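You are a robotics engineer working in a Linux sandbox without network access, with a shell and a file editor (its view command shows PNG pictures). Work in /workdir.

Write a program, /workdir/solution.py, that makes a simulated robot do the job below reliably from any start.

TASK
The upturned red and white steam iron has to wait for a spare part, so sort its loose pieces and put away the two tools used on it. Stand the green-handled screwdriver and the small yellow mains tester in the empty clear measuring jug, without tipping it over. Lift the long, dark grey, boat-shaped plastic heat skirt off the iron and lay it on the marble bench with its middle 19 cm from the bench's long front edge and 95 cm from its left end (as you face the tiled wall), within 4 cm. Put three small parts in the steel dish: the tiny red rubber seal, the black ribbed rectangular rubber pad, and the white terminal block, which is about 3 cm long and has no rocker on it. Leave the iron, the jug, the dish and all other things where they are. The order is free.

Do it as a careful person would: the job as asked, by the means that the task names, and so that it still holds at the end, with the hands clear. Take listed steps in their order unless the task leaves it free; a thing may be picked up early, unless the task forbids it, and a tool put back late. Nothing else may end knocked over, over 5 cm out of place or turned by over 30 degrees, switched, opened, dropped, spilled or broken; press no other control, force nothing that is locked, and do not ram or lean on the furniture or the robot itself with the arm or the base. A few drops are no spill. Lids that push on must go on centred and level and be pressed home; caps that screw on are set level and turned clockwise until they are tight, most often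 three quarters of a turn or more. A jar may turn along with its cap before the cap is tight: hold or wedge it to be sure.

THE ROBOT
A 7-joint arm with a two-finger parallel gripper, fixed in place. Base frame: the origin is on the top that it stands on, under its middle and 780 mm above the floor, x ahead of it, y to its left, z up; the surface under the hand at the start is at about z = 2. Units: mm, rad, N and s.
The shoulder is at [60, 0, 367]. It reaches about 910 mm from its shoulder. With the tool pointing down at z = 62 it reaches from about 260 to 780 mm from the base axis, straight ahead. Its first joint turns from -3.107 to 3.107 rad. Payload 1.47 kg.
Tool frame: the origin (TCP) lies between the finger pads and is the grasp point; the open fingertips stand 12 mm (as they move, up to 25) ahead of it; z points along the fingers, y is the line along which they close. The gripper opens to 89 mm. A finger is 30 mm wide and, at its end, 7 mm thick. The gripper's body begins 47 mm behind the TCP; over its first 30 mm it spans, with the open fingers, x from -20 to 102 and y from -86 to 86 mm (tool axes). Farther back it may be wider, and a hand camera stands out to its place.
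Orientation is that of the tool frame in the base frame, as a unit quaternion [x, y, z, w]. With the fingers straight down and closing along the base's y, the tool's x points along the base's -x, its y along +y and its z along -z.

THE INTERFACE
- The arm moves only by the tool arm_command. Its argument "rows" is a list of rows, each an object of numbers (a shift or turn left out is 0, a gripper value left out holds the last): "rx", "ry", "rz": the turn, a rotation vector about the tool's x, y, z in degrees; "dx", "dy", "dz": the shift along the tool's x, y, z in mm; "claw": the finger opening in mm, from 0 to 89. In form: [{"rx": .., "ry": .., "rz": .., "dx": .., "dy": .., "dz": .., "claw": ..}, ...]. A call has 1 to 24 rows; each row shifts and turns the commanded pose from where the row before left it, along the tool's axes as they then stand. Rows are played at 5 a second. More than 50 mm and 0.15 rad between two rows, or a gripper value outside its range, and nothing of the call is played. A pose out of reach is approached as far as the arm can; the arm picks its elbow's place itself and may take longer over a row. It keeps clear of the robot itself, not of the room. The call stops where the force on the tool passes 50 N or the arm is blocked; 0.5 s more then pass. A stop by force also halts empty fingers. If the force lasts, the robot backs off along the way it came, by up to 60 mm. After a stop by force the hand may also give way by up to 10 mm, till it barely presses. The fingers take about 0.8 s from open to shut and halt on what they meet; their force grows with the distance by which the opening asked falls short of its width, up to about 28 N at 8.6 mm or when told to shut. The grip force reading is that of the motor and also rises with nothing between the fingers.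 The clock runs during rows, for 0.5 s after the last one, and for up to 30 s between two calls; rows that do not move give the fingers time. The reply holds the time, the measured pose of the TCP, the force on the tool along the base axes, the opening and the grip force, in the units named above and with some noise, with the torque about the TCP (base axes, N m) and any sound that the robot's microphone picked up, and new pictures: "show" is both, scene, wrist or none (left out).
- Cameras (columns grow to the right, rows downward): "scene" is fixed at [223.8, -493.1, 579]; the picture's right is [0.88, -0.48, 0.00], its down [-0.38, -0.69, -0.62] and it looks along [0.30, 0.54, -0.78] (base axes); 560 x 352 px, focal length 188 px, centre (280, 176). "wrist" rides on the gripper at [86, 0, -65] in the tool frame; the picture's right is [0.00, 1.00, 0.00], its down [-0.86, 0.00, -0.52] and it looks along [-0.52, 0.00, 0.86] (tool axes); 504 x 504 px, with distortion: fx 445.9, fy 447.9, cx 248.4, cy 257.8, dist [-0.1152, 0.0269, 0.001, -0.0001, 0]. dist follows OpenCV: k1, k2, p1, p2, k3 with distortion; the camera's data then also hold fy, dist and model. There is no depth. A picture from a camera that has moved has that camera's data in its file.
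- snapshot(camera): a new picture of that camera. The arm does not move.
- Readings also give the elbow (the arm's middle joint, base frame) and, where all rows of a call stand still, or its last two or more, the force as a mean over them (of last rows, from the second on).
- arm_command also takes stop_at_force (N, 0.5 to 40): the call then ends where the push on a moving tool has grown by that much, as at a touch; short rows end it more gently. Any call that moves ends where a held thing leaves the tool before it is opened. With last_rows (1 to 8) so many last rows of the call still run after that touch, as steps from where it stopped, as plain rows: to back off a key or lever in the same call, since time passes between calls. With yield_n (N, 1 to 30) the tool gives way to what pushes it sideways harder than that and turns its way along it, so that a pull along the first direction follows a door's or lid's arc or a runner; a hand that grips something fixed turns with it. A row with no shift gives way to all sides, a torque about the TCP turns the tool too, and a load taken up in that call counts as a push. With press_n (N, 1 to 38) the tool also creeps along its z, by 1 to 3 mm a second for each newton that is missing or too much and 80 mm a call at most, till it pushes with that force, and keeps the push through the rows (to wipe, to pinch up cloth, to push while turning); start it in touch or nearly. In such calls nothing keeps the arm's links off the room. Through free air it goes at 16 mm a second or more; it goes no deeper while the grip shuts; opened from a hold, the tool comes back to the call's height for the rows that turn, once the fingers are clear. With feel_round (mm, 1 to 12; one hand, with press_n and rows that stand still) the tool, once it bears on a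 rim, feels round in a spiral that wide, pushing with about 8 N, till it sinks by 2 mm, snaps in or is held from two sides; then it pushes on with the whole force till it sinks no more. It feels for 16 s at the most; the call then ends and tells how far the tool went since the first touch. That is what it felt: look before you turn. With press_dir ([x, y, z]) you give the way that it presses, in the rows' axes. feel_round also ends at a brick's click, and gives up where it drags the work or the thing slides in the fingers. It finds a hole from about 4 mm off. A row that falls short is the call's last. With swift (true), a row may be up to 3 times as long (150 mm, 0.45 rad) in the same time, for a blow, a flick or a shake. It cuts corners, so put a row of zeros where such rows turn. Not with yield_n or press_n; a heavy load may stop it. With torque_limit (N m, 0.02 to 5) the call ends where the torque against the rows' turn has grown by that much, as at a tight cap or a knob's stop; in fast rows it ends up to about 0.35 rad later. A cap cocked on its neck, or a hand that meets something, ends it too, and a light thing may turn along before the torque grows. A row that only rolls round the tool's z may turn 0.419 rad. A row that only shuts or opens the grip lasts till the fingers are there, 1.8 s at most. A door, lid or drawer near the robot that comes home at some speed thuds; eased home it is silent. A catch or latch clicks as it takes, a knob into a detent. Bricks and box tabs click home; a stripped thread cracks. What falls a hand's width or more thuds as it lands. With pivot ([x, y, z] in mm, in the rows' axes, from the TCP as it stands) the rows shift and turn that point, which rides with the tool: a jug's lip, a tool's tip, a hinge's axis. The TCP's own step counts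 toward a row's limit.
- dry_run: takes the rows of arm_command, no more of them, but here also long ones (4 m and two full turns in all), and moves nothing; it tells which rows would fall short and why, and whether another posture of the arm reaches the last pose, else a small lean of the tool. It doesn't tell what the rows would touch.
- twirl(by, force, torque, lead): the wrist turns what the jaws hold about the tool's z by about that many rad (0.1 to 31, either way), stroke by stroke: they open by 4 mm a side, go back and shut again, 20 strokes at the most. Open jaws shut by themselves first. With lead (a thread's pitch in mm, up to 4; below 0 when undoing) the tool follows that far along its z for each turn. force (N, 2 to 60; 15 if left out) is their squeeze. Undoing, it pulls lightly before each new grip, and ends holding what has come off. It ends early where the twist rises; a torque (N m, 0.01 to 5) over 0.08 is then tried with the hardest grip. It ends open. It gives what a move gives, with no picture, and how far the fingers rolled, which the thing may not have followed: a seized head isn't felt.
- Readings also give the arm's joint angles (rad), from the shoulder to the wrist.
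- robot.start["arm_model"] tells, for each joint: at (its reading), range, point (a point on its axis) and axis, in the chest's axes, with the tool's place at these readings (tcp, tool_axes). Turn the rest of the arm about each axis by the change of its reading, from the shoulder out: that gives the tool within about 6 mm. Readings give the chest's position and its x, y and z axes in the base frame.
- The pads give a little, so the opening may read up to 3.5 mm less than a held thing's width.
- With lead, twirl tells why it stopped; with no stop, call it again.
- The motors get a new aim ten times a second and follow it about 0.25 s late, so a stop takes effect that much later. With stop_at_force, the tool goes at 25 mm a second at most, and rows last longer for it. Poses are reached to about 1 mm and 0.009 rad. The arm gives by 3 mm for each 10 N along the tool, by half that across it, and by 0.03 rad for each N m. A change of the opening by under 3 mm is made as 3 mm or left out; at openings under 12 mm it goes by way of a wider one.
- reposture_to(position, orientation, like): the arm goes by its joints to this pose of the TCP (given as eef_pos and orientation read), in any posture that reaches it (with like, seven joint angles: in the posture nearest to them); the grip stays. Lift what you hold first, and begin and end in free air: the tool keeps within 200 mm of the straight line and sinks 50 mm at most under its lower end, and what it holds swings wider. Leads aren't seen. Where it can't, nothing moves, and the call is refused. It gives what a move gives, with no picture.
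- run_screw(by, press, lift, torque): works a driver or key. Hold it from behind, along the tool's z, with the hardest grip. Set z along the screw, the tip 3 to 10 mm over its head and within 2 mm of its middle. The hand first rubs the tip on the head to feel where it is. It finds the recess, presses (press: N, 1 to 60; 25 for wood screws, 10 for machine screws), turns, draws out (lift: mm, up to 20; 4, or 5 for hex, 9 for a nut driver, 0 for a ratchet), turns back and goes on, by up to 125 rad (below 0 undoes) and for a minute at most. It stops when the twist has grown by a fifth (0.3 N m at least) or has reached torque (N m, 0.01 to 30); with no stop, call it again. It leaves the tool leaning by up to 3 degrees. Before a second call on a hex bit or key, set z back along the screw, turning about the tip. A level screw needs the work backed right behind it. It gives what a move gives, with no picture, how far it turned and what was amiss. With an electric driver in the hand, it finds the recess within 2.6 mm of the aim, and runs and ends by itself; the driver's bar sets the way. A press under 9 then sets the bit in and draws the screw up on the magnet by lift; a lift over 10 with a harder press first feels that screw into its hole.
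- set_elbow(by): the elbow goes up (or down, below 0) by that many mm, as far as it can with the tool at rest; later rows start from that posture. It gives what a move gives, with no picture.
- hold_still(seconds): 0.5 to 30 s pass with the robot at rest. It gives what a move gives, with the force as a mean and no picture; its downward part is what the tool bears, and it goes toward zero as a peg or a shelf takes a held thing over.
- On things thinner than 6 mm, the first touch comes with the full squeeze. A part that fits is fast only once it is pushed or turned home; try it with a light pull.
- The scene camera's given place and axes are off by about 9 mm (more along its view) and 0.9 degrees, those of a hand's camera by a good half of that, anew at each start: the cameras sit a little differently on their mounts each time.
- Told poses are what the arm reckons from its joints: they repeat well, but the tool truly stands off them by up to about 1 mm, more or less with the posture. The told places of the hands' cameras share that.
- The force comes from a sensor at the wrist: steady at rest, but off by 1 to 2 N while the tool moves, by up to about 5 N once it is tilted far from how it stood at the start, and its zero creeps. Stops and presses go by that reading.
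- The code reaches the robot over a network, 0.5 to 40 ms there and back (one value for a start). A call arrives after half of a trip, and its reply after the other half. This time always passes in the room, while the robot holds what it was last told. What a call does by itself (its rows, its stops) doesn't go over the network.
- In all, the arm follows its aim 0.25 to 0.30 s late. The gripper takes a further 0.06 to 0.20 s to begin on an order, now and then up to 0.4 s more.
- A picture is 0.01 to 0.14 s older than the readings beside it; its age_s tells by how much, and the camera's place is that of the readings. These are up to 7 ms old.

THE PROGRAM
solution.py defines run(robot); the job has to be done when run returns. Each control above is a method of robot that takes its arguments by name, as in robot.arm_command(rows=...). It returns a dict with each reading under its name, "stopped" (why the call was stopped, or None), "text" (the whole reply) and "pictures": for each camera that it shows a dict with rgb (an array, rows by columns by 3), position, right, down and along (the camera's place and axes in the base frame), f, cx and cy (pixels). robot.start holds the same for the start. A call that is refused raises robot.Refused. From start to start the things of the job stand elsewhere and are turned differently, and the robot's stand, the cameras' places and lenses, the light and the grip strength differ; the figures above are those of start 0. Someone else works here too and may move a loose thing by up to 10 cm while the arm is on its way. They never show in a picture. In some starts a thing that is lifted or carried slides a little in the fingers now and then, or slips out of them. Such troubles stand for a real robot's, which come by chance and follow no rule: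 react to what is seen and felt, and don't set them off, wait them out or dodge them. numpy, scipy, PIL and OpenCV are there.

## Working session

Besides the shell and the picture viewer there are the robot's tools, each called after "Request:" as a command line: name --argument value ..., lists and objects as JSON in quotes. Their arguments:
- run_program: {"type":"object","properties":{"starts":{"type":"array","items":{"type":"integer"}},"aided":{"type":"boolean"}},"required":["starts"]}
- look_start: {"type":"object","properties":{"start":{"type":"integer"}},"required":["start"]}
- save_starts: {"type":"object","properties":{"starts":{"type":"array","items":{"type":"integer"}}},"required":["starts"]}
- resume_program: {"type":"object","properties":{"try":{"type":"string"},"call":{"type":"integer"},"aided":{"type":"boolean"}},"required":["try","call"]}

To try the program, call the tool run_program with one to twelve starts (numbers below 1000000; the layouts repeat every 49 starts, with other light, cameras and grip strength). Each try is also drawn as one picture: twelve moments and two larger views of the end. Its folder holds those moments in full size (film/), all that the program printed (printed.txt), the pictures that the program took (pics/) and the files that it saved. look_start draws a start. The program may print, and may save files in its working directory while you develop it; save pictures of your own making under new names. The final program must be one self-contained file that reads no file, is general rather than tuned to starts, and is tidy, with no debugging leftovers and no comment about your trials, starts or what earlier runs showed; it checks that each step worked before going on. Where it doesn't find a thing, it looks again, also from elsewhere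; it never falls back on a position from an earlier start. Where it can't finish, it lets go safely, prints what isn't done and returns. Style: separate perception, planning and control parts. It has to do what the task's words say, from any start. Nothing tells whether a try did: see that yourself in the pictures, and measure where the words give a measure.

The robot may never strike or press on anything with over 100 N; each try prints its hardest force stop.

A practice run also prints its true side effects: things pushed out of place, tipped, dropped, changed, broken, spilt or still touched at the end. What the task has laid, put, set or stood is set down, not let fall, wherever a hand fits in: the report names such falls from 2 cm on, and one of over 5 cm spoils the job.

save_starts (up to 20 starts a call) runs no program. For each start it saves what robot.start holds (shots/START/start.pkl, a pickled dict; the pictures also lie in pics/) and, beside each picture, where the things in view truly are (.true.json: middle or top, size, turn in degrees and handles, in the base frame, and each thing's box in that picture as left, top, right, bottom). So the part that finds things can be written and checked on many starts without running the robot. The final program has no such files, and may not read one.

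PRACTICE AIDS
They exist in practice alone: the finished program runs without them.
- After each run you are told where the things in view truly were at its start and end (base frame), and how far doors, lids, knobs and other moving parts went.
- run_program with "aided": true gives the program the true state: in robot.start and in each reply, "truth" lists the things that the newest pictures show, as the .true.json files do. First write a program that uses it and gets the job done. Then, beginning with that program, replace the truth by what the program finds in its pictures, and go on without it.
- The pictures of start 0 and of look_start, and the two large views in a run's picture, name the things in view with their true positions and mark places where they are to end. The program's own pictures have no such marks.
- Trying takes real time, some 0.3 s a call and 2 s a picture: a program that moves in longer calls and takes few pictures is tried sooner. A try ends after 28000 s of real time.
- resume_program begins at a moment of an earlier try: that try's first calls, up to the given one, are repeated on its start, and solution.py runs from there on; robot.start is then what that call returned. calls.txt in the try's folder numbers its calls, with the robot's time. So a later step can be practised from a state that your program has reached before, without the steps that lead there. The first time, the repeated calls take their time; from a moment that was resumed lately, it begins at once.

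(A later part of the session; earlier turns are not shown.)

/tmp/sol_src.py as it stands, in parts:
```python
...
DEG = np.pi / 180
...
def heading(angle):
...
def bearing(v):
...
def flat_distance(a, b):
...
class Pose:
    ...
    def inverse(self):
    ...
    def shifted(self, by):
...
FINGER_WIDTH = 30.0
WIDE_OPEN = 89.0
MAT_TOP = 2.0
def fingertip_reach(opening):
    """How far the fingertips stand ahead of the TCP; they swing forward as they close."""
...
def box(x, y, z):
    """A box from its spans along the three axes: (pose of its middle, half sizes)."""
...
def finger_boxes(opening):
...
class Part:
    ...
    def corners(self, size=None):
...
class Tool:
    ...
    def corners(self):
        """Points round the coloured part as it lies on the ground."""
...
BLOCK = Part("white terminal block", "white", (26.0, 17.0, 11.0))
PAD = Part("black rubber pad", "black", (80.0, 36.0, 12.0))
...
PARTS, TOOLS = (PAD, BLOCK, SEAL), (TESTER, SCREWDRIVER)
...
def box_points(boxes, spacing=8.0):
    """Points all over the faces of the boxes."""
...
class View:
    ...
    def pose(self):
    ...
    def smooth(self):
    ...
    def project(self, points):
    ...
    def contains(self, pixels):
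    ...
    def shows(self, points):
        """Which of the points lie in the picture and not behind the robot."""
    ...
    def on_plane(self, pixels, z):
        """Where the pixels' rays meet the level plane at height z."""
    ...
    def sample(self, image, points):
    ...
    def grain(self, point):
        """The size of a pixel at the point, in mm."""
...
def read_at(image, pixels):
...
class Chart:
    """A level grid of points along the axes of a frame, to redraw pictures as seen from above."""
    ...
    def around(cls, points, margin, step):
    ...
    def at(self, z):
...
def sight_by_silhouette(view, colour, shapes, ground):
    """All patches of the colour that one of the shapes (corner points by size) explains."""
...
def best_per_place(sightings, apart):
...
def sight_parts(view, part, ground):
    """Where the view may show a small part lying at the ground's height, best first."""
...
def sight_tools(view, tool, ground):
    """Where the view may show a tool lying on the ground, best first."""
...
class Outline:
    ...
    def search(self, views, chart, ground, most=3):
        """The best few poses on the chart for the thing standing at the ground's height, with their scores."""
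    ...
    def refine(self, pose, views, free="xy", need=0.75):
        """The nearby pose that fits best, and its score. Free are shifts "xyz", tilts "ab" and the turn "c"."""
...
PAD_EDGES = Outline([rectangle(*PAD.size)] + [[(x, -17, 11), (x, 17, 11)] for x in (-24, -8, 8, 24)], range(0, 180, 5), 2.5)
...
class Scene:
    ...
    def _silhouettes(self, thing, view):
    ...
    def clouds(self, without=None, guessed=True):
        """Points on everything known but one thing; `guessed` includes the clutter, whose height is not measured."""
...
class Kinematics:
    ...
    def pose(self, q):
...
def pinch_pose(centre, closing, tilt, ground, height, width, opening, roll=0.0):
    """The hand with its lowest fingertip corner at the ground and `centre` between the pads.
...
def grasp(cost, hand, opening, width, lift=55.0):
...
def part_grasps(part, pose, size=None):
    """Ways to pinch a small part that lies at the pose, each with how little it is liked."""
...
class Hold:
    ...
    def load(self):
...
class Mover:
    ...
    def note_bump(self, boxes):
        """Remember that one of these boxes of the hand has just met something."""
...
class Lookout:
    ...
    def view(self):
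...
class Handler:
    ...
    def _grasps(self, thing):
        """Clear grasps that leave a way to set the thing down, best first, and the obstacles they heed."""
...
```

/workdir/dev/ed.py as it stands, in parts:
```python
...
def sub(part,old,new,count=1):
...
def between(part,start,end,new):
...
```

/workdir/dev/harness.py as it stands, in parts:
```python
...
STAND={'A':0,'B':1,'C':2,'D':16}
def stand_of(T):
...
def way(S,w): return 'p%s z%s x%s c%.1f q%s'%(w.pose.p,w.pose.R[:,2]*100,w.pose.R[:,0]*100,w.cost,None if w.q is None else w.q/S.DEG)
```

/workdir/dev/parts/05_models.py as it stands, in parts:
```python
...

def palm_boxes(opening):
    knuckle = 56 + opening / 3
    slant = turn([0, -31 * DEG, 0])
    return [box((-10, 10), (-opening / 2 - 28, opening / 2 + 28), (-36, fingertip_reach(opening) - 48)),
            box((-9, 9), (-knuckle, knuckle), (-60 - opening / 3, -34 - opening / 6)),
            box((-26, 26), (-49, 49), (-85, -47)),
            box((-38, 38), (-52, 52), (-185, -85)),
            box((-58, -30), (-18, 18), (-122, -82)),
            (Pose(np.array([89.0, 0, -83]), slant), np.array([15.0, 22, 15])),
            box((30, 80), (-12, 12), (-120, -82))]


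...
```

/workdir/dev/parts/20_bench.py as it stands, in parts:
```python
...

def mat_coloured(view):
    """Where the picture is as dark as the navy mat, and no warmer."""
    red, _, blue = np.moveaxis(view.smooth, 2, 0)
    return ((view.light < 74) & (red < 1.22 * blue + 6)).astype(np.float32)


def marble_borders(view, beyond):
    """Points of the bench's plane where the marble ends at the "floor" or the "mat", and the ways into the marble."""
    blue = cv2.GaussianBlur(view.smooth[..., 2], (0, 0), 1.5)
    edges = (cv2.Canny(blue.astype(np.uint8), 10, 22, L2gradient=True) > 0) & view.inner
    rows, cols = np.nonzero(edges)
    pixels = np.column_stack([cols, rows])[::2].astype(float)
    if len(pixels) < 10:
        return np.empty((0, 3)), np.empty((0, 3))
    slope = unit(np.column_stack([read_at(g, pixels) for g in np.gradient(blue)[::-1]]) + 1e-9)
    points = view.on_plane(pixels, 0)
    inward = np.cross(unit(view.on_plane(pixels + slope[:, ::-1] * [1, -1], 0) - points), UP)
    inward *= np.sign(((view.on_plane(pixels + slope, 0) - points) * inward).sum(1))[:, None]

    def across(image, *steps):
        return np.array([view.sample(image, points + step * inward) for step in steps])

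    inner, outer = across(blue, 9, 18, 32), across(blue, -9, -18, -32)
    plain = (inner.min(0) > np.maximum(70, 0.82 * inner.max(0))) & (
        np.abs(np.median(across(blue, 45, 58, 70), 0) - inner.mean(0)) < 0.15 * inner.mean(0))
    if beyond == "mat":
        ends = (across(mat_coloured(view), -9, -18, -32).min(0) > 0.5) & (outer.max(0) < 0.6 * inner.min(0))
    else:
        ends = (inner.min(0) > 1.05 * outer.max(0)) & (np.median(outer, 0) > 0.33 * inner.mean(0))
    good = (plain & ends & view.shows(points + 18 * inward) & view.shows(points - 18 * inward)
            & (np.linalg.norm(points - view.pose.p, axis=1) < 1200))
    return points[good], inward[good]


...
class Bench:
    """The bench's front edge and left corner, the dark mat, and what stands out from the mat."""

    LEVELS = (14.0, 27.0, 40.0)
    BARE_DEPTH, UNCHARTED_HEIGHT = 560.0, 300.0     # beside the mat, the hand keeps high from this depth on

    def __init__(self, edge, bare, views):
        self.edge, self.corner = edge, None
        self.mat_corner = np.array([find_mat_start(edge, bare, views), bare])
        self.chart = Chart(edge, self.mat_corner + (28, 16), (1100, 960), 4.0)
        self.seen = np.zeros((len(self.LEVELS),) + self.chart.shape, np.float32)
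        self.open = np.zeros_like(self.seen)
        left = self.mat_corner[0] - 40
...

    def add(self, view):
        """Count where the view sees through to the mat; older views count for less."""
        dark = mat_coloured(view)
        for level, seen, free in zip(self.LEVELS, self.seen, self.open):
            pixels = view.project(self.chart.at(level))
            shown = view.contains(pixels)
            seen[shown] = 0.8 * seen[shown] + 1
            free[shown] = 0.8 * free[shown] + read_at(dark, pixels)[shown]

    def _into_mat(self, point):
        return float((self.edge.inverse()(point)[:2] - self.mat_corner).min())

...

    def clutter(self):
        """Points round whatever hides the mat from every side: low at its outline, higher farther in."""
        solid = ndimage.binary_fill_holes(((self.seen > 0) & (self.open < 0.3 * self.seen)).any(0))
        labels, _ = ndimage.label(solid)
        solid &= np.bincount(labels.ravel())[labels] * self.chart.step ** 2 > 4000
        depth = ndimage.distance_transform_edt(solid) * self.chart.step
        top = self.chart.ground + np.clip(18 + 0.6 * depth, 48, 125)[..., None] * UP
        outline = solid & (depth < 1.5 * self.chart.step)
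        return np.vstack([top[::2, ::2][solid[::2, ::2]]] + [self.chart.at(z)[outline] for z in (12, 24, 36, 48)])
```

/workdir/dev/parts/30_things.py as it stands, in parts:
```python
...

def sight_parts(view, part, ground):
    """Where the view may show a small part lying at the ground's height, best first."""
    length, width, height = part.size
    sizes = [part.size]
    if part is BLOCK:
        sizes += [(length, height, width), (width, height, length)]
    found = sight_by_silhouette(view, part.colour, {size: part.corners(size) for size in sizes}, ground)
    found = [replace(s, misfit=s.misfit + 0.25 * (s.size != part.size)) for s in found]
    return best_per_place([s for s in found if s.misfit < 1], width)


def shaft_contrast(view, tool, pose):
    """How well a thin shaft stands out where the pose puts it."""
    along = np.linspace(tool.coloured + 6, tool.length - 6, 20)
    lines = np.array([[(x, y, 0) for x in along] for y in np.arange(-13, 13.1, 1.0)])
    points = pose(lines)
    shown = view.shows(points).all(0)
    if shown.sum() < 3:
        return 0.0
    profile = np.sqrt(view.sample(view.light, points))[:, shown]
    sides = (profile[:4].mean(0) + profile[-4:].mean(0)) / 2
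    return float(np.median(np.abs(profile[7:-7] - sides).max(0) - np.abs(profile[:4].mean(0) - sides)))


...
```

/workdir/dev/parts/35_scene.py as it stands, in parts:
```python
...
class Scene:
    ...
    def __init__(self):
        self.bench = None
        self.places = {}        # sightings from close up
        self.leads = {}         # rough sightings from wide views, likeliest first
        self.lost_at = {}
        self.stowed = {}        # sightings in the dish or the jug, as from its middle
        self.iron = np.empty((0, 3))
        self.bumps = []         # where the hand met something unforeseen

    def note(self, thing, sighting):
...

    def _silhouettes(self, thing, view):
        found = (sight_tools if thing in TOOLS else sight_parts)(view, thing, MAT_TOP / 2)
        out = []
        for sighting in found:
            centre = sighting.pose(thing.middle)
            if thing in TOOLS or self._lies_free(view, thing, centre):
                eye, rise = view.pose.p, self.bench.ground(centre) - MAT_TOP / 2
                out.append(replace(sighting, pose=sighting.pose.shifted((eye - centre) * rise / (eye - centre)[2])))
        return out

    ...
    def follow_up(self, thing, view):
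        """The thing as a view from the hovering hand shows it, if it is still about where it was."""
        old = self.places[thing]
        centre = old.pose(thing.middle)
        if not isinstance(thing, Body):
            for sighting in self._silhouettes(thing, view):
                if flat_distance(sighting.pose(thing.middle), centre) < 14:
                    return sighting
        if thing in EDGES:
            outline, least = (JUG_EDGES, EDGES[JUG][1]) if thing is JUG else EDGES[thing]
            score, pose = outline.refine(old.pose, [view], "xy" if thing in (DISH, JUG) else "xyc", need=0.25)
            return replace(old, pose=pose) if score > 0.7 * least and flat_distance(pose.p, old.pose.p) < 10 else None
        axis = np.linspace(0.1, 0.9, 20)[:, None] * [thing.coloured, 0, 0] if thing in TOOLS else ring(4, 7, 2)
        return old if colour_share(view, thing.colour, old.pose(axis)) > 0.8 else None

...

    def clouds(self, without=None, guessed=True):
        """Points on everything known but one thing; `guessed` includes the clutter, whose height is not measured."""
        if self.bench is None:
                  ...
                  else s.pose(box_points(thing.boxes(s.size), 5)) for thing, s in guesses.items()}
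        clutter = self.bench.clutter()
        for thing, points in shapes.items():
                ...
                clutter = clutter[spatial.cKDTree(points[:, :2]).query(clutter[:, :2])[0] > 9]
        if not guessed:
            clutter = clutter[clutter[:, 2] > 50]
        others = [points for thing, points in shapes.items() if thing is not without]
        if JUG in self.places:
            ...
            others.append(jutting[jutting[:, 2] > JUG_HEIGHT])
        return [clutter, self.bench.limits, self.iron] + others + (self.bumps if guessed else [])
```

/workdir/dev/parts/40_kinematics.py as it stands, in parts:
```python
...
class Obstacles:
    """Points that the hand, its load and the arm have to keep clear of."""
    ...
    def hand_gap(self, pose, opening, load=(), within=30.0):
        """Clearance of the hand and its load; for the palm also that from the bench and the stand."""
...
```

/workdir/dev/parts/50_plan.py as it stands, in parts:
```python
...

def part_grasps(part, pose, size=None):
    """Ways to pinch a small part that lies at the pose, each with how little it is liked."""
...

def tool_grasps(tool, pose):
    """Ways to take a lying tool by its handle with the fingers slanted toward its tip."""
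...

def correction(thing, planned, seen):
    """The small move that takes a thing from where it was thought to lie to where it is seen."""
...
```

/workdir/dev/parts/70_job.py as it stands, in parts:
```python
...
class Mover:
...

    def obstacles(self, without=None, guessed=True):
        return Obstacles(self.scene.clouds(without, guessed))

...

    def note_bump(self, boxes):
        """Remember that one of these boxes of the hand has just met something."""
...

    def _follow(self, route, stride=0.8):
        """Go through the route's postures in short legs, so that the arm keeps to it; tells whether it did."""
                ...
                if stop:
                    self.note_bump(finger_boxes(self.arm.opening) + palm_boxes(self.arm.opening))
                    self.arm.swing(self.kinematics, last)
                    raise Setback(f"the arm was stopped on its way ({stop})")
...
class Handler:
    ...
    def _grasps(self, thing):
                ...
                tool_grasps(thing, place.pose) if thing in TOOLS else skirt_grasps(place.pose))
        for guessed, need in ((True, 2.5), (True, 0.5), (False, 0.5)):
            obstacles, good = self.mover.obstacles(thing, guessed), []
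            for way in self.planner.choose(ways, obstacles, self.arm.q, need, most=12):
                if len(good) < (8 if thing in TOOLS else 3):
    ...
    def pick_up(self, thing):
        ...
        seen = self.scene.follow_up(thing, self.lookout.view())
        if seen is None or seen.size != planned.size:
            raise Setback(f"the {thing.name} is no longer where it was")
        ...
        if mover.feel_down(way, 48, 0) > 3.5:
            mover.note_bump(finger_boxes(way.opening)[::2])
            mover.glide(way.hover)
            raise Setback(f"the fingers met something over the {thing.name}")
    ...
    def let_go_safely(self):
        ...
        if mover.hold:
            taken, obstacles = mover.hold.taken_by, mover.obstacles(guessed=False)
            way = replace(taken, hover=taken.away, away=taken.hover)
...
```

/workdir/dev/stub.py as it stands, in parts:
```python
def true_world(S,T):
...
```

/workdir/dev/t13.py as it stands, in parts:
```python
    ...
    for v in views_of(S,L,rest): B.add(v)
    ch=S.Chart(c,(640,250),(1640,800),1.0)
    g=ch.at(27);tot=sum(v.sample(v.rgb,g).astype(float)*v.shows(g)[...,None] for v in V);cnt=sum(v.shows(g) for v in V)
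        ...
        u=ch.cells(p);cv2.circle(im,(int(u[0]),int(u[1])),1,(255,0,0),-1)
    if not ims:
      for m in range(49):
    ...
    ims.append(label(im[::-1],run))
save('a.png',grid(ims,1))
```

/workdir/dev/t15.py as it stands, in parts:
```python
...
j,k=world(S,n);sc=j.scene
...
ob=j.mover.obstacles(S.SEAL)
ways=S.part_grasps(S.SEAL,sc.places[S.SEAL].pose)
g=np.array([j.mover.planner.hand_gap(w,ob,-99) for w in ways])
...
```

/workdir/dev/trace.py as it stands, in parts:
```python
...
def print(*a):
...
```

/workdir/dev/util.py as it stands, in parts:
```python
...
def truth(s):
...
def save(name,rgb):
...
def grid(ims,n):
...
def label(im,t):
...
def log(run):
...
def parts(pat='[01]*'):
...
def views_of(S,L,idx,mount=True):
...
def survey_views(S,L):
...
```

```bash
cd /workdir/dev; cat > t16.py <<'EOF'
from harness import *
import sys
S=parts('[0-7]*')
run='017_start35'
L=pickle.load(open('/workdir/runs/'+run+'/log.pkl','rb'))
W=true_world(S,{**truth(0),**truth(35)});p=W['pad']
ims=[]
for i,e in enumerate(L['log']):
    v=views_of(S,L,[i])[0]
    if v.shows(p(S.PAD.corners())).all() and len(ims)<12 and (i<12 or v.grain(p.p)<0.9):
        u=v.project(p([0,0,6]));k=v.grain(p.p)
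        c=cv2.getRectSubPix(v.rgb,(int(150/k),int(150/k)),tuple(u));c=cv2.resize(c,(240,240),interpolation=cv2.INTER_CUBIC)
        print(i,round(k,2),v.sample(v.smooth,p(S.box_points([S.box((-30,30),(-12,12),(12,12))],3))).mean(0))
        ims.append(label((255*(c/255.)**.6).astype(np.uint8),i))
save('a.png',grid(ims,4))
ys=[]
for m in range(49):
    Wm=true_world(S,{**truth(STAND[stand_of(truth(m))]),**truth(m)})
    if 'pad' in Wm: ys.append((int(Wm['bench'].inverse()(Wm['pad'](S.PAD.corners()))[:,1].max()),m,int(Wm['bench'].inverse()(Wm['pad'].p)[0])))
print(sorted(ys)[::-1][:14])
EOF
export OMP_NUM_THREADS=1 OPENBLAS_NUM_THREADS=1; python3 t16.py
```

```text
1 1.32 [61. 63. 64.]
2 1.34 [54. 56. 58.]
4 1.52 [45. 48. 50.]
5 1.31 [48. 50. 53.]
8 0.74 [47. 49. 50.]
19 0.74 [52. 54. 55.]
20 0.72 [56. 56. 57.]
21 0.57 [55. 57. 59.]
58 0.84 [56. 58. 63.]
59 0.86 [124. 132. 139.]
61 0.73 [39. 39. 40.]
73 0.73 [41. 41. 42.]
[(265, 35, 910), (243, 41, 950), (237, 43, 933), (235, 44, 899), (234, 12, 918), (228, 36, 947), (223, 17, 1293), (219, 28, 1267), (219, 9, 1270), (215, 16, 1054), (205, 18, 982), (202, 31, 1308), (193, 6, 1111), (192, 42, 939)]
```

View /workdir/view/a.png

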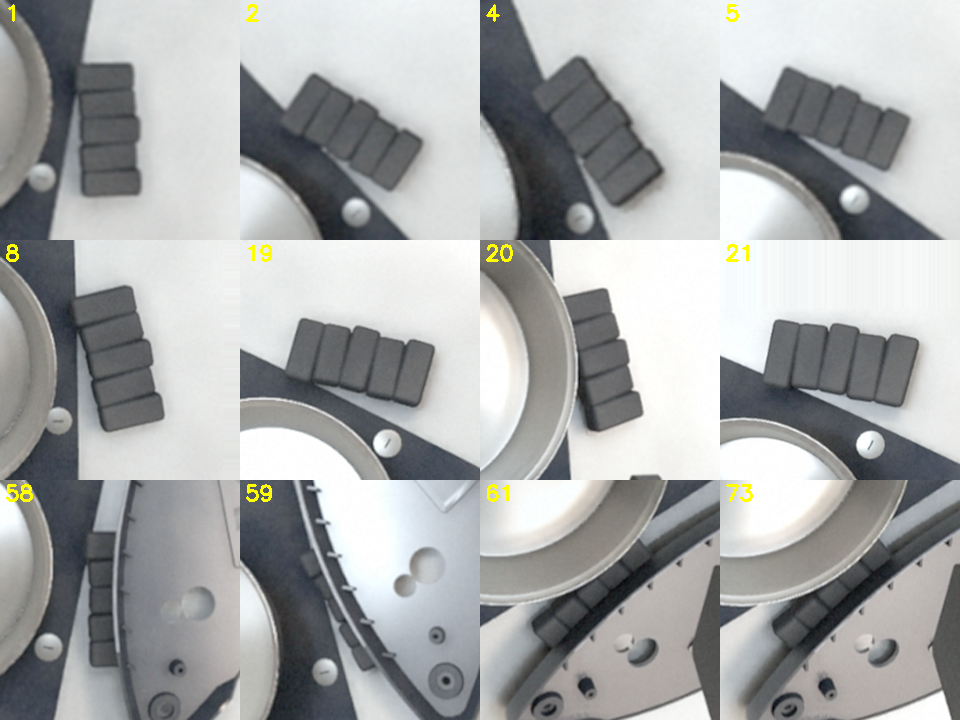

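```bash
cd /workdir/dev; cat ed.py; python3 - <<'EOF'
from ed import *
between('20_','    LEVELS = (14.0','    BARE_DEPTH,','    LEVELS = (14.0, 20.0, 26.0, 32.0, 38.0)\n')
between('20_','    def add(self, view):','    def _into_mat','''    def add(self, view):
        """Count where the view sees through to the mat; far and older views count for less."""
        dark, weight = mat_coloured(view), (400 / view.pose.p[2]) ** 2
        for level, seen, free in zip(self.LEVELS, self.seen, self.open):
            pixels = view.project(self.chart.at(level))
            shown = view.contains(pixels)
            seen[shown] = 0.8 * seen[shown] + weight
            free[shown] = 0.8 * free[shown] + weight * read_at(dark, pixels)[shown]

''')
sub('20_','''    def clutter(self):
        """Points round whatever hides the mat from every side: low at its outline, higher farther in."""''','''    def clutter(self, shrink=0.0):
        """Points round whatever hides the mat from every side: low at its outline, higher farther in."""''')
sub('20_','labels, _ = ndimage.label(solid)','labels, _ = ndimage.label(solid, np.ones((3, 3)))')
sub('20_','''        depth = ndimage.distance_transform_edt(solid) * self.chart.step
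''','''        depth = ndimage.distance_transform_edt(solid) * self.chart.step - shrink
        solid &= depth > 0
''')
EOF
grep -n "add(self" -A10 parts/20_bench.py | head -30
sed -i 's/ch=S.Chart(c,(640,250),(1640,800),1.0)/ch=S.Chart(c,(860,380),(1260,560),0.8)/; s/    if not ims:/    if 0:/; s/grid(ims,1)/grid(ims,2)/' t13.py
export OMP_NUM_THREADS=1 OPENBLAS_NUM_THREADS=1; python3 t13.py 017_start1 017_start35 017_start2 017_start16 013_start5 013_start1
```

```text
import glob
def sub(part,old,new,count=1):
    p=glob.glob('/workdir/dev/parts/%s*.py'%part)[0];s=open(p).read()
    assert s.count(old)>=1,('missing',part,old[:60])
    assert count!=1 or s.count(old)==1,('many',part,old[:60])
    open(p,'w').write(s.replace(old,new))
def between(part,start,end,new):
    p=glob.glob('/workdir/dev/parts/%s*.py'%part)[0];s=open(p).read()
    i=s.index(start);j=s.index(end,i) if end else len(s)
    open(p,'w').write(s[:i]+new+s[j:])
119:    def add(self, view):
120-        """Count where the view sees through to the mat; far and older views count for less."""
121-        dark, weight = mat_coloured(view), (400 / view.pose.p[2]) ** 2
122-        for level, seen, free in zip(self.LEVELS, self.seen, self.open):
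123-            pixels = view.project(self.chart.at(level))
124-            shown = view.contains(pixels)
125-            seen[shown] = 0.8 * seen[shown] + weight
126-            free[shown] = 0.8 * free[shown] + weight * read_at(dark, pixels)[shown]
127-
128-    def _into_mat(self, point):
129-        return float((self.edge.inverse()(point)[:2] - self.mat_corner).min())
```

View /workdir/view/a.png

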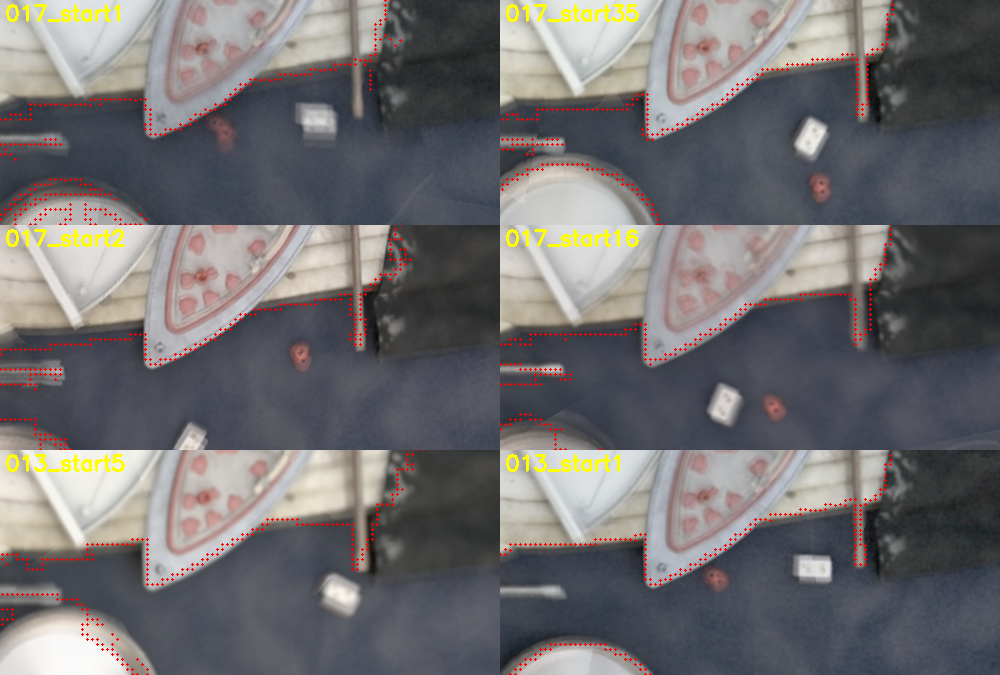

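```bash
cd /workdir/dev; cat > t17.py <<'EOF'
from harness import *
import sys
S=parts('[0-7]*')
for run in sys.argv[1:]:
    L=pickle.load(open('/workdir/runs/'+run+'/log.pkl','rb'));n=int(run.split('start')[1])
    W=true_world(S,{**truth(STAND[stand_of(truth(n%49))]),**truth(n%49)});c=W['bench']
    out=[]
    for v in views_of(S,L,[i for i,e in enumerate(L['log'][:30]) if not e['held']]):
        sh=c([[(x,y,30) for x in np.arange(1138,1156,.7)] for y in np.arange(470,495,2)])
        if v.shows(sh).all():
            col=v.sample(v.smooth,sh).mean(0);k=(col[:,0]/col[:,2]).argmax()
            m=S.mat_coloured(v)>0
            g=c([(x,y,2) for x in range(1000,1130,3) for y in range(400,450,3)]);g=g[v.shows(g)]
            mc=v.sample(v.smooth,g);d=v.smooth[m&v.inner]
            out.append('%s|%s %.2f'%(col[k],np.median(mc,0),np.median(d[:,0]/d[:,2])))
    print(run,*out[::2][:4])
EOF
export OMP_NUM_THREADS=1 OPENBLAS_NUM_THREADS=1; python3 t17.py 017_start1 017_start35 017_start2 017_start16 013_start5 013_start1 012_start0
```

```text
017_start1 [94. 84. 77.]|[29. 33. 42.] 0.75 [72. 64. 58.]|[25. 29. 37.] 0.72 [79. 69. 62.]|[32. 36. 45.] 0.73 [91. 79. 70.]|[37. 41. 53.] 0.74
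017_start35 [109.  98.  86.]|[33. 37. 45.] 0.77 [17. 14. 12.]|[42. 47. 57.] 0.79
017_start2 [79. 66. 58.]|[35. 37. 46.] 0.81 [79. 65. 56.]|[34. 35. 44.] 0.79 [100.  81.  69.]|[43. 45. 56.] 0.80
017_start16 [76. 66. 61.]|[28. 30. 38.] 0.76 [7. 5. 4.]|[32. 34. 44.] 0.77 [77. 66. 58.]|[34. 35. 44.] 0.76 [11.  9.  8.]|[34. 36. 46.] 0.74
013_start5 [14. 11.  8.]|[42. 45. 53.] 0.83 [120. 100.  83.]|[51. 54. 63.] 0.84 [10.  8.  6.]|[35. 37. 44.] 0.79
013_start1 [87. 78. 71.]|[29. 33. 43.] 0.76 [48. 42. 39.]|[29. 34. 43.] 0.77 [87. 77. 71.]|[30. 34. 45.] 0.77
012_start0 [20. 15. 11.]|[40. 40. 46.] 0.92 [83. 65. 52.]|[38. 39. 44.] 0.89 [92. 73. 59.]|[45. 45. 52.] 0.91 [9. 6. 4.]|[38. 39. 45.] 0.90
```

```bash
cd /workdir/dev; python3 - <<'EOF'
from ed import *
between('20_','def mat_coloured(view):','def marble_borders','''def mat_coloured(view):
    """Where the picture is as dark as the navy mat, and not much warmer."""
    red, _, blue = np.moveaxis(view.smooth, 2, 0)
    dark = view.light < 74
    warmth = np.clip(red[dark & view.clear].sum() / (blue[dark & view.clear].sum() + 1), 0.72, 0.94)
    return (dark & (red < 1.3 * warmth * blue + 6)).astype(np.float32)


''')
between('50_','def part_grasps(','def tool_grasps','''def part_grasps(part, pose, size):
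    """Ways to pinch a small part that lies at the pose, each with how little it is liked."""
    length, width, height = size
    yaw, ground = bearing(pose.R[:, 0]), pose.p[2]
    # Cost, closing direction, the span between the fingers, and the part's extent across them.
    if part.round:
        lines = [(0.0, yaw + a * DEG, length, 0.0) for a in range(0, 180, 15)]
    else:
        lines = [(0.0, yaw + np.pi / 2, width, length), (0.6 if length < 50 else 3.0, yaw, length, width)]
        lines += [(1.5, yaw + np.pi / 2 + a * DEG, width + 7, length) for a in (-14, 14)]
    rolls = (0, -4, 4, -8, 8) if length > 50 else (0, -6, 6)
    tilts = range(-48, 49, 8) if height > 9 else range(-32, 33, 8)
    out = []
    for (cost, angle, span, extent), flip, tilt, roll, (tight, spare), slide in itertools.product(
            lines, (0, np.pi), tilts, rolls, ((0.0, 22), (1.0, 11)), (0, -0.55, 0.55, -1, 1)):
        if span * abs(np.sin(roll * DEG)) > 0.45 * height or (slide and extent < 50 and abs(tilt) > height):
            continue
        opening = min(WIDE_OPEN, span + spare)
        centre = pose.p + slide * min(10 + extent / 5, 22) * heading(angle + np.pi / 2)
        hand = pinch_pose(centre, heading(angle + flip), tilt * DEG, ground, 0.85 * height, span, opening, roll * DEG)
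        out.append(grasp(cost + tight + (tilt / 24) ** 2 + abs(roll) / 4 + 1.5 * abs(slide), hand, opening,
                         width if span == width + 7 else span))
    return out


''')
sub('35_','''    def clouds(self, without=None, guessed=True):
        """Points on everything known but one thing; `guessed` includes the clutter, whose height is not measured."""''','''    def clouds(self, without=None, shrink=0.0):
        """Points on everything known but one thing; the clutter, whose shape is partly a guess, may be shrunk."""''')
sub('35_','clutter = self.bench.clutter()','clutter = self.bench.clutter(shrink)')
sub('35_','''        if not guessed:
            clutter = clutter[clutter[:, 2] > 50]
''','')
sub('35_','others + (self.bumps if guessed else [])','others + ([] if shrink else self.bumps)')
sub('35_',"        self.bumps = []         # where the hand met something unforeseen\n","        self.bumps = []         # where the hand met something unforeseen on its way\n        self.snags = []         # where the fingertips did, on their way down\n")
sub('35_','''            for sighting in self._silhouettes(thing, view):
                if flat_distance(sighting.pose(thing.middle), centre) < 14:
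                    return sighting
''','''            for sighting in self._silhouettes(thing, view, old.size):
                if flat_distance(sighting.pose(thing.middle), centre) < 14:
                    return sighting
''')
sub('35_','''    def _silhouettes(self, thing, view):
        found = (sight_tools if thing in TOOLS else sight_parts)(view, thing, MAT_TOP / 2)
''','''    def _silhouettes(self, thing, view, size=None):
        found = sight_tools(view, thing, MAT_TOP / 2) if thing in TOOLS else sight_parts(view, thing, MAT_TOP / 2, size)
''')
between('30_','def sight_parts(','def shaft_contrast','''def sight_parts(view, part, ground, size=None):
    """Where the view may show a small part lying at the ground's height, best first; `size` says on which side."""
    length, width, height = part.size
    sizes = [size or part.size]
    if part is BLOCK and not size:
        sizes += [(length, height, width), (width, height, length)]
    found = sight_by_silhouette(view, part.colour, {size: part.corners(size) for size in sizes}, ground)
    found = [replace(s, misfit=s.misfit + 0.25 * (s.size != sizes[0])) for s in found]
    return best_per_place([s for s in found if s.misfit < 1], width)


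''')
sub('70_','''    def obstacles(self, without=None, guessed=True):
        return Obstacles(self.scene.clouds(without, guessed))''','''    def obstacles(self, without=None, shrink=0.0):
        return Obstacles(self.scene.clouds(without, shrink))''')
between('70_','    def note_bump(','    def _follow','')
sub('70_','''                    self.note_bump(finger_boxes(self.arm.opening) + palm_boxes(self.arm.opening))
''','''                    hand = finger_boxes(self.arm.opening) + palm_boxes(self.arm.opening)
                    self.scene.bumps.append(self.arm.pose(box_points(hand, 15)))
''')
sub('70_','''        for guessed, need in ((True, 2.5), (True, 0.5), (False, 0.5)):
            obstacles, good = self.mover.obstacles(thing, guessed), []
''','''        ways = [replace(way, cost=way.cost + 12 * snag_risk(way, self.scene.snags)) for way in ways]
        for shrink, need in ((0, 2.5), (0, 0.5), (5, 0.5), (12, 0.5), (30, 0.5)):
            obstacles, good = self.mover.obstacles(thing, shrink), []
''')
sub('70_',"if seen is None or seen.size != planned.size:","if seen is None:")
sub('70_',"            mover.note_bump(finger_boxes(way.opening)[::2])\n","            self.scene.snags.append(self.arm.pose(fingertip_points(way.opening)))\n")
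sub('70_',"mover.obstacles(guessed=False)","mover.obstacles(shrink=30)")
sub('05_','''def palm_boxes(opening):''','''def fingertip_points(opening):
    return np.array([(x, side * (opening / 2 + y), fingertip_reach(opening))
                     for x in np.linspace(-14, 14, 5) for side in (-1, 1) for y in (1, 6)])


def palm_boxes(opening):''')
sub('50_','''def correction(thing''','''def snag_risk(way, snags):
    """How much of the places where the fingertips met something before the fingers would pass through again."""
    risk = 0.0
    for points in snags:
        x, y, z = np.abs(way.pose.inverse()(points)).T
        risk += np.mean((x < FINGER_WIDTH / 2 + 2) & (np.abs(y - way.opening / 2 - 6) < 8) & (z < 60))
    return risk


def correction(thing''')
EOF
sed -n '/^def gap_to_points/,/^def lowest/p' parts/40_kinematics.py; cat fake.py | head -70
sed -i 's/ways=S.part_grasps(S.SEAL,sc.places\[S.SEAL\].pose)/ways=S.part_grasps(S.SEAL,sc.places[S.SEAL].pose,S.SEAL.size)/' t15.py
cat >> t15.py <<'EOF'
t=time.time()
for k in range(5):
    g,_=j.handler._grasps(S.SEAL);w=g[0];print(way(S,w),w.opening,j.mover.planner.hand_gap(w,ob,-9),time.time()-t)
    sc.snags.append(w.pose.shifted(-28*w.pose.R[:,2])(S.fingertip_points(w.opening)))
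EOF
export OMP_NUM_THREADS=1 OPENBLAS_NUM_THREADS=1; python3 t15.py
```

```text
def gap_to_points(boxes, points):
    """The least distance from any of the boxes to any of the points; below 0 inside a box."""
    gap = np.inf
    if len(points):
        for pose, half in boxes:
            beyond = np.abs((points - pose.p) @ pose.R) - half
            outside = np.sqrt((np.maximum(beyond, 0) ** 2).sum(1))
            gap = min(gap, float((outside + np.minimum(beyond.max(1), 0)).min()))
    return gap


def lowest(boxes):
from harness import *
import sys,io,contextlib,multiprocessing as mp,traceback
S=parts('[0-7]*')
def simulate(n,seed=None,verbose=False):
    j,k=world(S,n);sc=j.scene;T=dict(sc.places);bench=sc.bench;corner=bench.corner
    if seed is not None:
        rng=np.random.default_rng(seed);mv=[S.PAD,S.BLOCK,S.SEAL,S.TESTER,S.SCREWDRIVER,S.DISH,S.JUG][seed%7]
        if mv in T:
          for _ in range(200):
            c=T[mv].pose(mv.middle);d=rng.uniform(30,100)*S.heading(rng.uniform(0,6.3));R=S.turn(S.UP*rng.uniform(-.5,.5))
            P=S.Pose(c+d+R@(T[mv].pose.p-c),R@T[mv].pose.R)
            pts=S.dish_points(P) if mv is S.DISH else S.jug_points(P) if mv is S.JUG else P(S.box_points(mv.boxes(),5))
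            o=np.vstack(sc.clouds(mv)+[S.BASE_PLATE]);o=o[o[:,2]<130]
            if S.spatial.cKDTree(o[:,:2]).query(pts[:,:2])[0].min()>12 and corner.inverse()(pts)[:,1].min()>5 and S.flat_distance(P(mv.middle),[60,0])<850:
                T[mv]=S.replace(T[mv],pose=P);break
    sc.places={};sc.bench=None;K=j.mover.kinematics;arm=j.mover.arm;out=[];st=dict(q=arm.q,w=89.,want=0,moves=0)
    def upd():
        P=K.pose(st['q']);arm.reading=dict(eef_pos=P.p,orientation=S.Rotation.from_matrix(P.R).as_quat(),grip_width=st['w'],**{'joint angles':st['q']})
    KK=S.Kinematics(load(n));KK.low,KK.high=np.array(load(n)['arm_model']['range']).T
    def play(poses,**o):
        for P in poses[2::3]+poses[-1:]:
            q,ok=KK.descend([P],st['q'])
            if not ok[0]: out.append('SHORT');break
            st['q']=q[0]
        upd()
    def swing(k,q): st['q']=np.array(q);st['moves']+=1;upd()
    def grip(o): st['w']=max(o,st['want']) if o==0 else o;upd()
    arm._play,arm.swing,arm.grip,arm.wait=play,swing,grip,lambda s:None
    lo=j.lookout;lo.view=lambda:'v'
    def survey():
        sc.bench=bench;bench.corner=None
        for t,s in T.items():
            if t not in sc.places and t not in sc.stowed: sc.leads[t]=[s]
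        lo.look([S.wide_view(K.shoulder,15,510,-16,35)])
    lo.survey=survey
    S.find_left_end=lambda v,e:float(e.inverse()(corner.p)[0])
    sc.sight=lambda th,v,near:T.get(th) if th not in inside else None
    sc.gather_leads=lambda th,v:None
    sc.follow_up=lambda th,v:sc.places[th];sc.shows_well=lambda a,b:False
    inside=set()
    def pid(p,v):
        if p in inside: sc.stow(p,T[p])
        return p in inside
    def tij(t,v):
        if t in inside: sc.stow(t,T[t])
        return t in inside
    sc.part_in_dish,sc.tool_in_jug=pid,tij
    fd=j.mover.feel_down
    def feel(w,g,b):
        st['want']=w.width;r=fd(w,g,0);h=j.mover.hold
        out.append('%.1f'%w.cost)
        if verbose: print(h and h.thing.name,way(S,w))
        return r
    j.mover.feel_down=feel
    rel=j.handler._release
    def release(w):
        th=j.mover.hold.thing;rel(w);T[th]=sc.places[th];v=S.vessel_for(th)
        if v and S.flat_distance(T[th].pose([th.length,0,0] if th in S.TOOLS else [0,0,0]),T[v].pose.p)<60: inside.add(th)
        out.append('|')
    j.handler._release=release
    j.THINGS=tuple(t for t in j.THINGS if t in T);j.ROUNDS=1;j.ATTEMPTS=2
    t=time.process_time();buf=io.StringIO()
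    try:
        with contextlib.redirect_stdout(sys.stdout if verbose else buf): j.run()
    except Exception: out.append(traceback.format_exc())
    bench.corner=corner
    return '%2d %s %s %s moves %d cpu %.0f %s %s'%(n,k,'' if seed is None else '%d:%s'%(seed,mv.name.split()[-1]),' '.join(out),st['moves'],time.process_time()-t,buf.getvalue().replace('All is put away.','').replace('\n',';').strip(';'),'' if len(T)==8 else 'missing %d'%(8-len(T)))
if __name__=='__main__':
    a=sys.argv[1:]
    if a[0]=='v': print(simulate(int(a[1]),int(a[2]) if len(a)>2 else None,True))
1872 [6.6, 6.6, 6.6, 6.6, 6.6, 6.6, 6.6, 6.6, 6.6, 6.6]
[14. 15. 16. 16. 17. 17. 19. 19.]
p[542. -82.  27.] z[   0.    0. -100.] x[16. 99.  0.] c3.1 q[-10.  25.  -0. 124.   0.  30. -91.] 35.4 6.561355648342747 4.031362295150757
p[540. -81.  27.] z[   0.    0. -100.] x[41. 91.  0.] c11.8 q[-10.  25.  -0. 125.   0.  30. -76.] 35.4 5.677892117408334 8.552919149398804
p[542. -82.  27.] z[   0.    0. -100.] x[16. 99.  0.] c23.5 q[-10.  25.  -0. 124.   0.  30. -91.] 35.4 6.561355648342747 13.46354866027832
p[540. -81.  27.] z[   0.    0. -100.] x[41. 91.  0.] c32.2 q[-10.  25.  -0. 125.   0.  30. -76.] 35.4 5.677892117408334 17.398101568222046
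p[545. -82.  28.] z[-10.   2. -99.] x[16. 99. -0.] c43.9 q[-10.  29.   0. 115.  -0.  41. -91.] 24.4 6.5613556483427615 21.051034688949585
```

```bash
cd /workdir/dev; python3 - <<'EOF'
from ed import *
sub('70_','''        ways = [replace(way, cost=way.cost + 12 * snag_risk(way, self.scene.snags)) for way in ways]
''','''        risks = [snag_risk(way, self.scene.snags) for way in ways]
        ways = [replace(way, cost=way.cost + 8 * risk) for way, risk in zip(ways, risks) if risk < min(risks) + 0.7]
''')
EOF
cat > t18.py <<'EOF'
from harness import *
import sys
S=parts('[0-7]*')
def grooves(view,pose):
    x=np.arange(-36,36.1,.5)
    P=pose(np.array([[(a,b,12) for a in x] for b in np.arange(-10,10.1,2)]))
    if not view.shows(P).all(): return None
    prof=view.sample(view.light,P).mean(0)
    ribs=np.array([np.median(prof[abs(x-c)<4]) for c in (-32,-16,0,16,32)])
    gr=np.array([prof[abs(x-c)<3].min() for c in (-24,-8,8,24)])
    return np.sort(1-gr/np.minimum(ribs[1:],ribs[:-1])).round(2).tolist(),int(ribs.max()),round(float(ribs.min()/ribs.max()),2)
for run in sys.argv[1:]:
    L=pickle.load(open('/workdir/runs/'+run+'/log.pkl','rb'));n=int(run.split('start')[1])
    W=true_world(S,{**truth(STAND[stand_of(truth(n%49))]),**truth(n%49)});c=W['bench'];nrm=c.R[:,1];edge=S.Pose(nrm*(c.p@nrm),c.R)
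    V=survey_views(S,L);t=time.time()
    hits=S.PAD_EDGES.search(V,S.Chart(edge,(-150,-20),(1000,600),1.6),1,most=4)
    print(run,'%.1fs'%(time.time()-t),[(round(s,2),int(S.flat_distance(p.p,W['pad'].p))) for s,p in hits])
    tr=[];fa=[]
    for i,e in enumerate(L['log'][len(V):len(V)+24:2]):
        v=views_of(S,L,[len(V)+2*i])[0];T=e['truth'].get('black ribbed rubber pad')
        mid=v.on_plane([(250,250)],0)[0]
        if v.grain(mid)>1.1: continue
        for s,p in S.PAD_EDGES.search([v],S.Chart.around(mid,150,1.2),1,most=2):
            s,p=S.PAD_EDGES.refine(p,[v],'xyc')
            d=S.flat_distance(p.p,T['centre']) if T else 999
            (tr if d<8 else fa).append((round(s,2),int(d),grooves(v,p)))
    print('   true',tr[:4]);print('   false',sorted(fa,key=lambda a:-a[0])[:3])
EOF
export OMP_NUM_THREADS=1 OPENBLAS_NUM_THREADS=1; python3 t18.py 017_start1 017_start35 017_start2 017_start16 013_start5 013_start16 012_start0
```

```text
017_start1 1.6s [(0.6, 3), (0.4, 17), (0.38, 15), (0.32, 33)]
   true [(0.74, 4, ([0.3799999952316284, 0.4099999964237213, 0.4399999976158142, 0.5], 43, 0.87)), (0.72, 4, ([0.20000000298023224, 0.3100000023841858, 0.3499999940395355, 0.4000000059604645], 53, 0.71)), (0.71, 4, ([0.1599999964237213, 0.2800000011920929, 0.36000001430511475, 0.3700000047683716], 57, 0.71))]
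   false [(0.65, 16, ([-0.25999999046325684, 0.20999999344348907, 0.3100000023841858, 0.36000001430511475], 218, 0.17)), (0.64, 15, ([-0.23999999463558197, 0.17000000178813934, 0.2800000011920929, 0.36000001430511475], 233, 0.18)), (0.49, 244, ([-0.3799999952316284, -0.10000000149011612, -0.029999999329447746, 0.3499999940395355], 174, 0.16))]
017_start35 1.4s [(0.54, 1), (0.39, 15), (0.36, 17), (0.36, 438)]
   true [(0.84, 3, ([0.3700000047683716, 0.38999998569488525, 0.38999998569488525, 0.4099999964237213], 58, 0.88)), (0.61, 4, ([0.3499999940395355, 0.3799999952316284, 0.38999998569488525, 0.4099999964237213], 65, 0.88))]
   false [(0.59, 18, ([0.14000000059604645, 0.3700000047683716, 0.3799999952316284, 0.4000000059604645], 196, 0.26)), (0.48, 16, ([0.05999999865889549, 0.3400000035762787, 0.3799999952316284, 0.41999998688697815], 241, 0.24)), (0.45, 280, ([-0.009999999776482582, -0.009999999776482582, -0.009999999776482582, -0.0], 214, 0.92))]
017_start2 1.5s [(0.73, 3), (0.36, 242), (0.36, 326), (0.33, 451)]
   true [(0.78, 2, ([0.5199999809265137, 0.5199999809265137, 0.5299999713897705, 0.5799999833106995], 49, 0.9)), (0.77, 2, ([0.5299999713897705, 0.5400000214576721, 0.550000011920929, 0.6600000262260437], 50, 0.92)), (0.76, 1, ([0.27000001072883606, 0.27000001072883606, 0.3100000023841858, 0.33000001311302185], 62, 0.83)), (0.73, 0, ([0.3100000023841858, 0.3199999928474426, 0.3199999928474426, 0.38999998569488525], 64, 0.74))]
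   false [(0.83, 14, ([-0.009999999776482582, 0.5400000214576721, 0.5400000214576721, 0.6399999856948853], 191, 0.24)), (0.82, 14, ([0.03999999910593033, 0.5199999809265137, 0.5199999809265137, 0.5699999928474426], 179, 0.26)), (0.72, 17, ([0.009999999776482582, 0.25999999046325684, 0.28999999165534973, 0.3199999928474426], 251, 0.21))]
017_start16 1.4s [(0.65, 1), (0.47, 18), (0.32, 113), (0.3, 132)]
   true [(0.87, 2, ([0.47999998927116394, 0.5299999713897705, 0.5600000023841858, 0.6399999856948853], 47, 0.87)), (0.76, 0, ([0.2800000011920929, 0.30000001192092896, 0.30000001192092896, 0.33000001311302185], 61, 0.84)), (0.77, 0, ([0.28999999165534973, 0.3100000023841858, 0.3199999928474426, 0.33000001311302185], 52, 0.83))]
   false [(0.8, 13, ([-0.03999999910593033, 0.47999998927116394, 0.550000011920929, 0.6200000047683716], 175, 0.24)), (0.68, 14, ([0.18000000715255737, 0.28999999165534973, 0.3199999928474426, 0.3400000035762787], 194, 0.23)), (0.67, 15, ([0.18000000715255737, 0.2800000011920929, 0.30000001192092896, 0.33000001311302185], 219, 0.24))]
013_start5 1.4s [(0.66, 6), (0.33, 525), (0.33, 440), (0.32, 55)]
   true [(0.74, 2, ([0.4099999964237213, 0.41999998688697815, 0.44999998807907104, 0.5099999904632568], 52, 0.86)), (0.72, 1, ([0.23000000417232513, 0.23999999463558197, 0.23999999463558197, 0.3199999928474426], 66, 0.97)), (0.77, 3, ([0.28999999165534973, 0.30000001192092896, 0.3100000023841858, 0.3499999940395355], 59, 0.82)), (0.79, 4, None)]
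   false [(0.69, 21, None), (0.68, 20, None), (0.68, 19, None)]
013_start16 1.3s [(0.55, 3), (0.3, 438), (0.29, 527), (0.29, 417)]
   true []
   false [(0.42, 277, ([-0.05000000074505806, -0.029999999329447746, -0.009999999776482582, 0.20000000298023224], 68, 0.37)), (0.42, 276, ([-0.05999999865889549, -0.05000000074505806, -0.029999999329447746, 0.25999999046325684], 65, 0.38)), (0.41, 120, ([-0.10000000149011612, -0.07999999821186066, -0.07000000029802322, 0.03999999910593033], 76, 0.43))]
012_start0 1.4s [(0.7, 4), (0.5, 14), (0.37, 206), (0.36, 194)]
   true [(0.68, 3, ([0.3700000047683716, 0.38999998569488525, 0.4699999988079071, 0.5400000214576721], 54, 0.74)), (0.74, 3, ([0.1599999964237213, 0.2199999988079071, 0.25, 0.3499999940395355], 58, 0.88)), (0.72, 1, ([0.27000001072883606, 0.2800000011920929, 0.30000001192092896, 0.3700000047683716], 60, 0.93)), (0.74, 3, ([0.18000000715255737, 0.2199999988079071, 0.25, 0.33000001311302185], 63, 0.89))]
   false [(0.7, 19, ([0.07999999821186066, 0.27000001072883606, 0.28999999165534973, 0.3700000047683716], 136, 0.42)), (0.64, 16, ([-0.15000000596046448, 0.20000000298023224, 0.2199999988079071, 0.25], 236, 0.22)), (0.64, 16, ([-0.1599999964237213, 0.20000000298023224, 0.2199999988079071, 0.25999999046325684], 248, 0.23))]
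```

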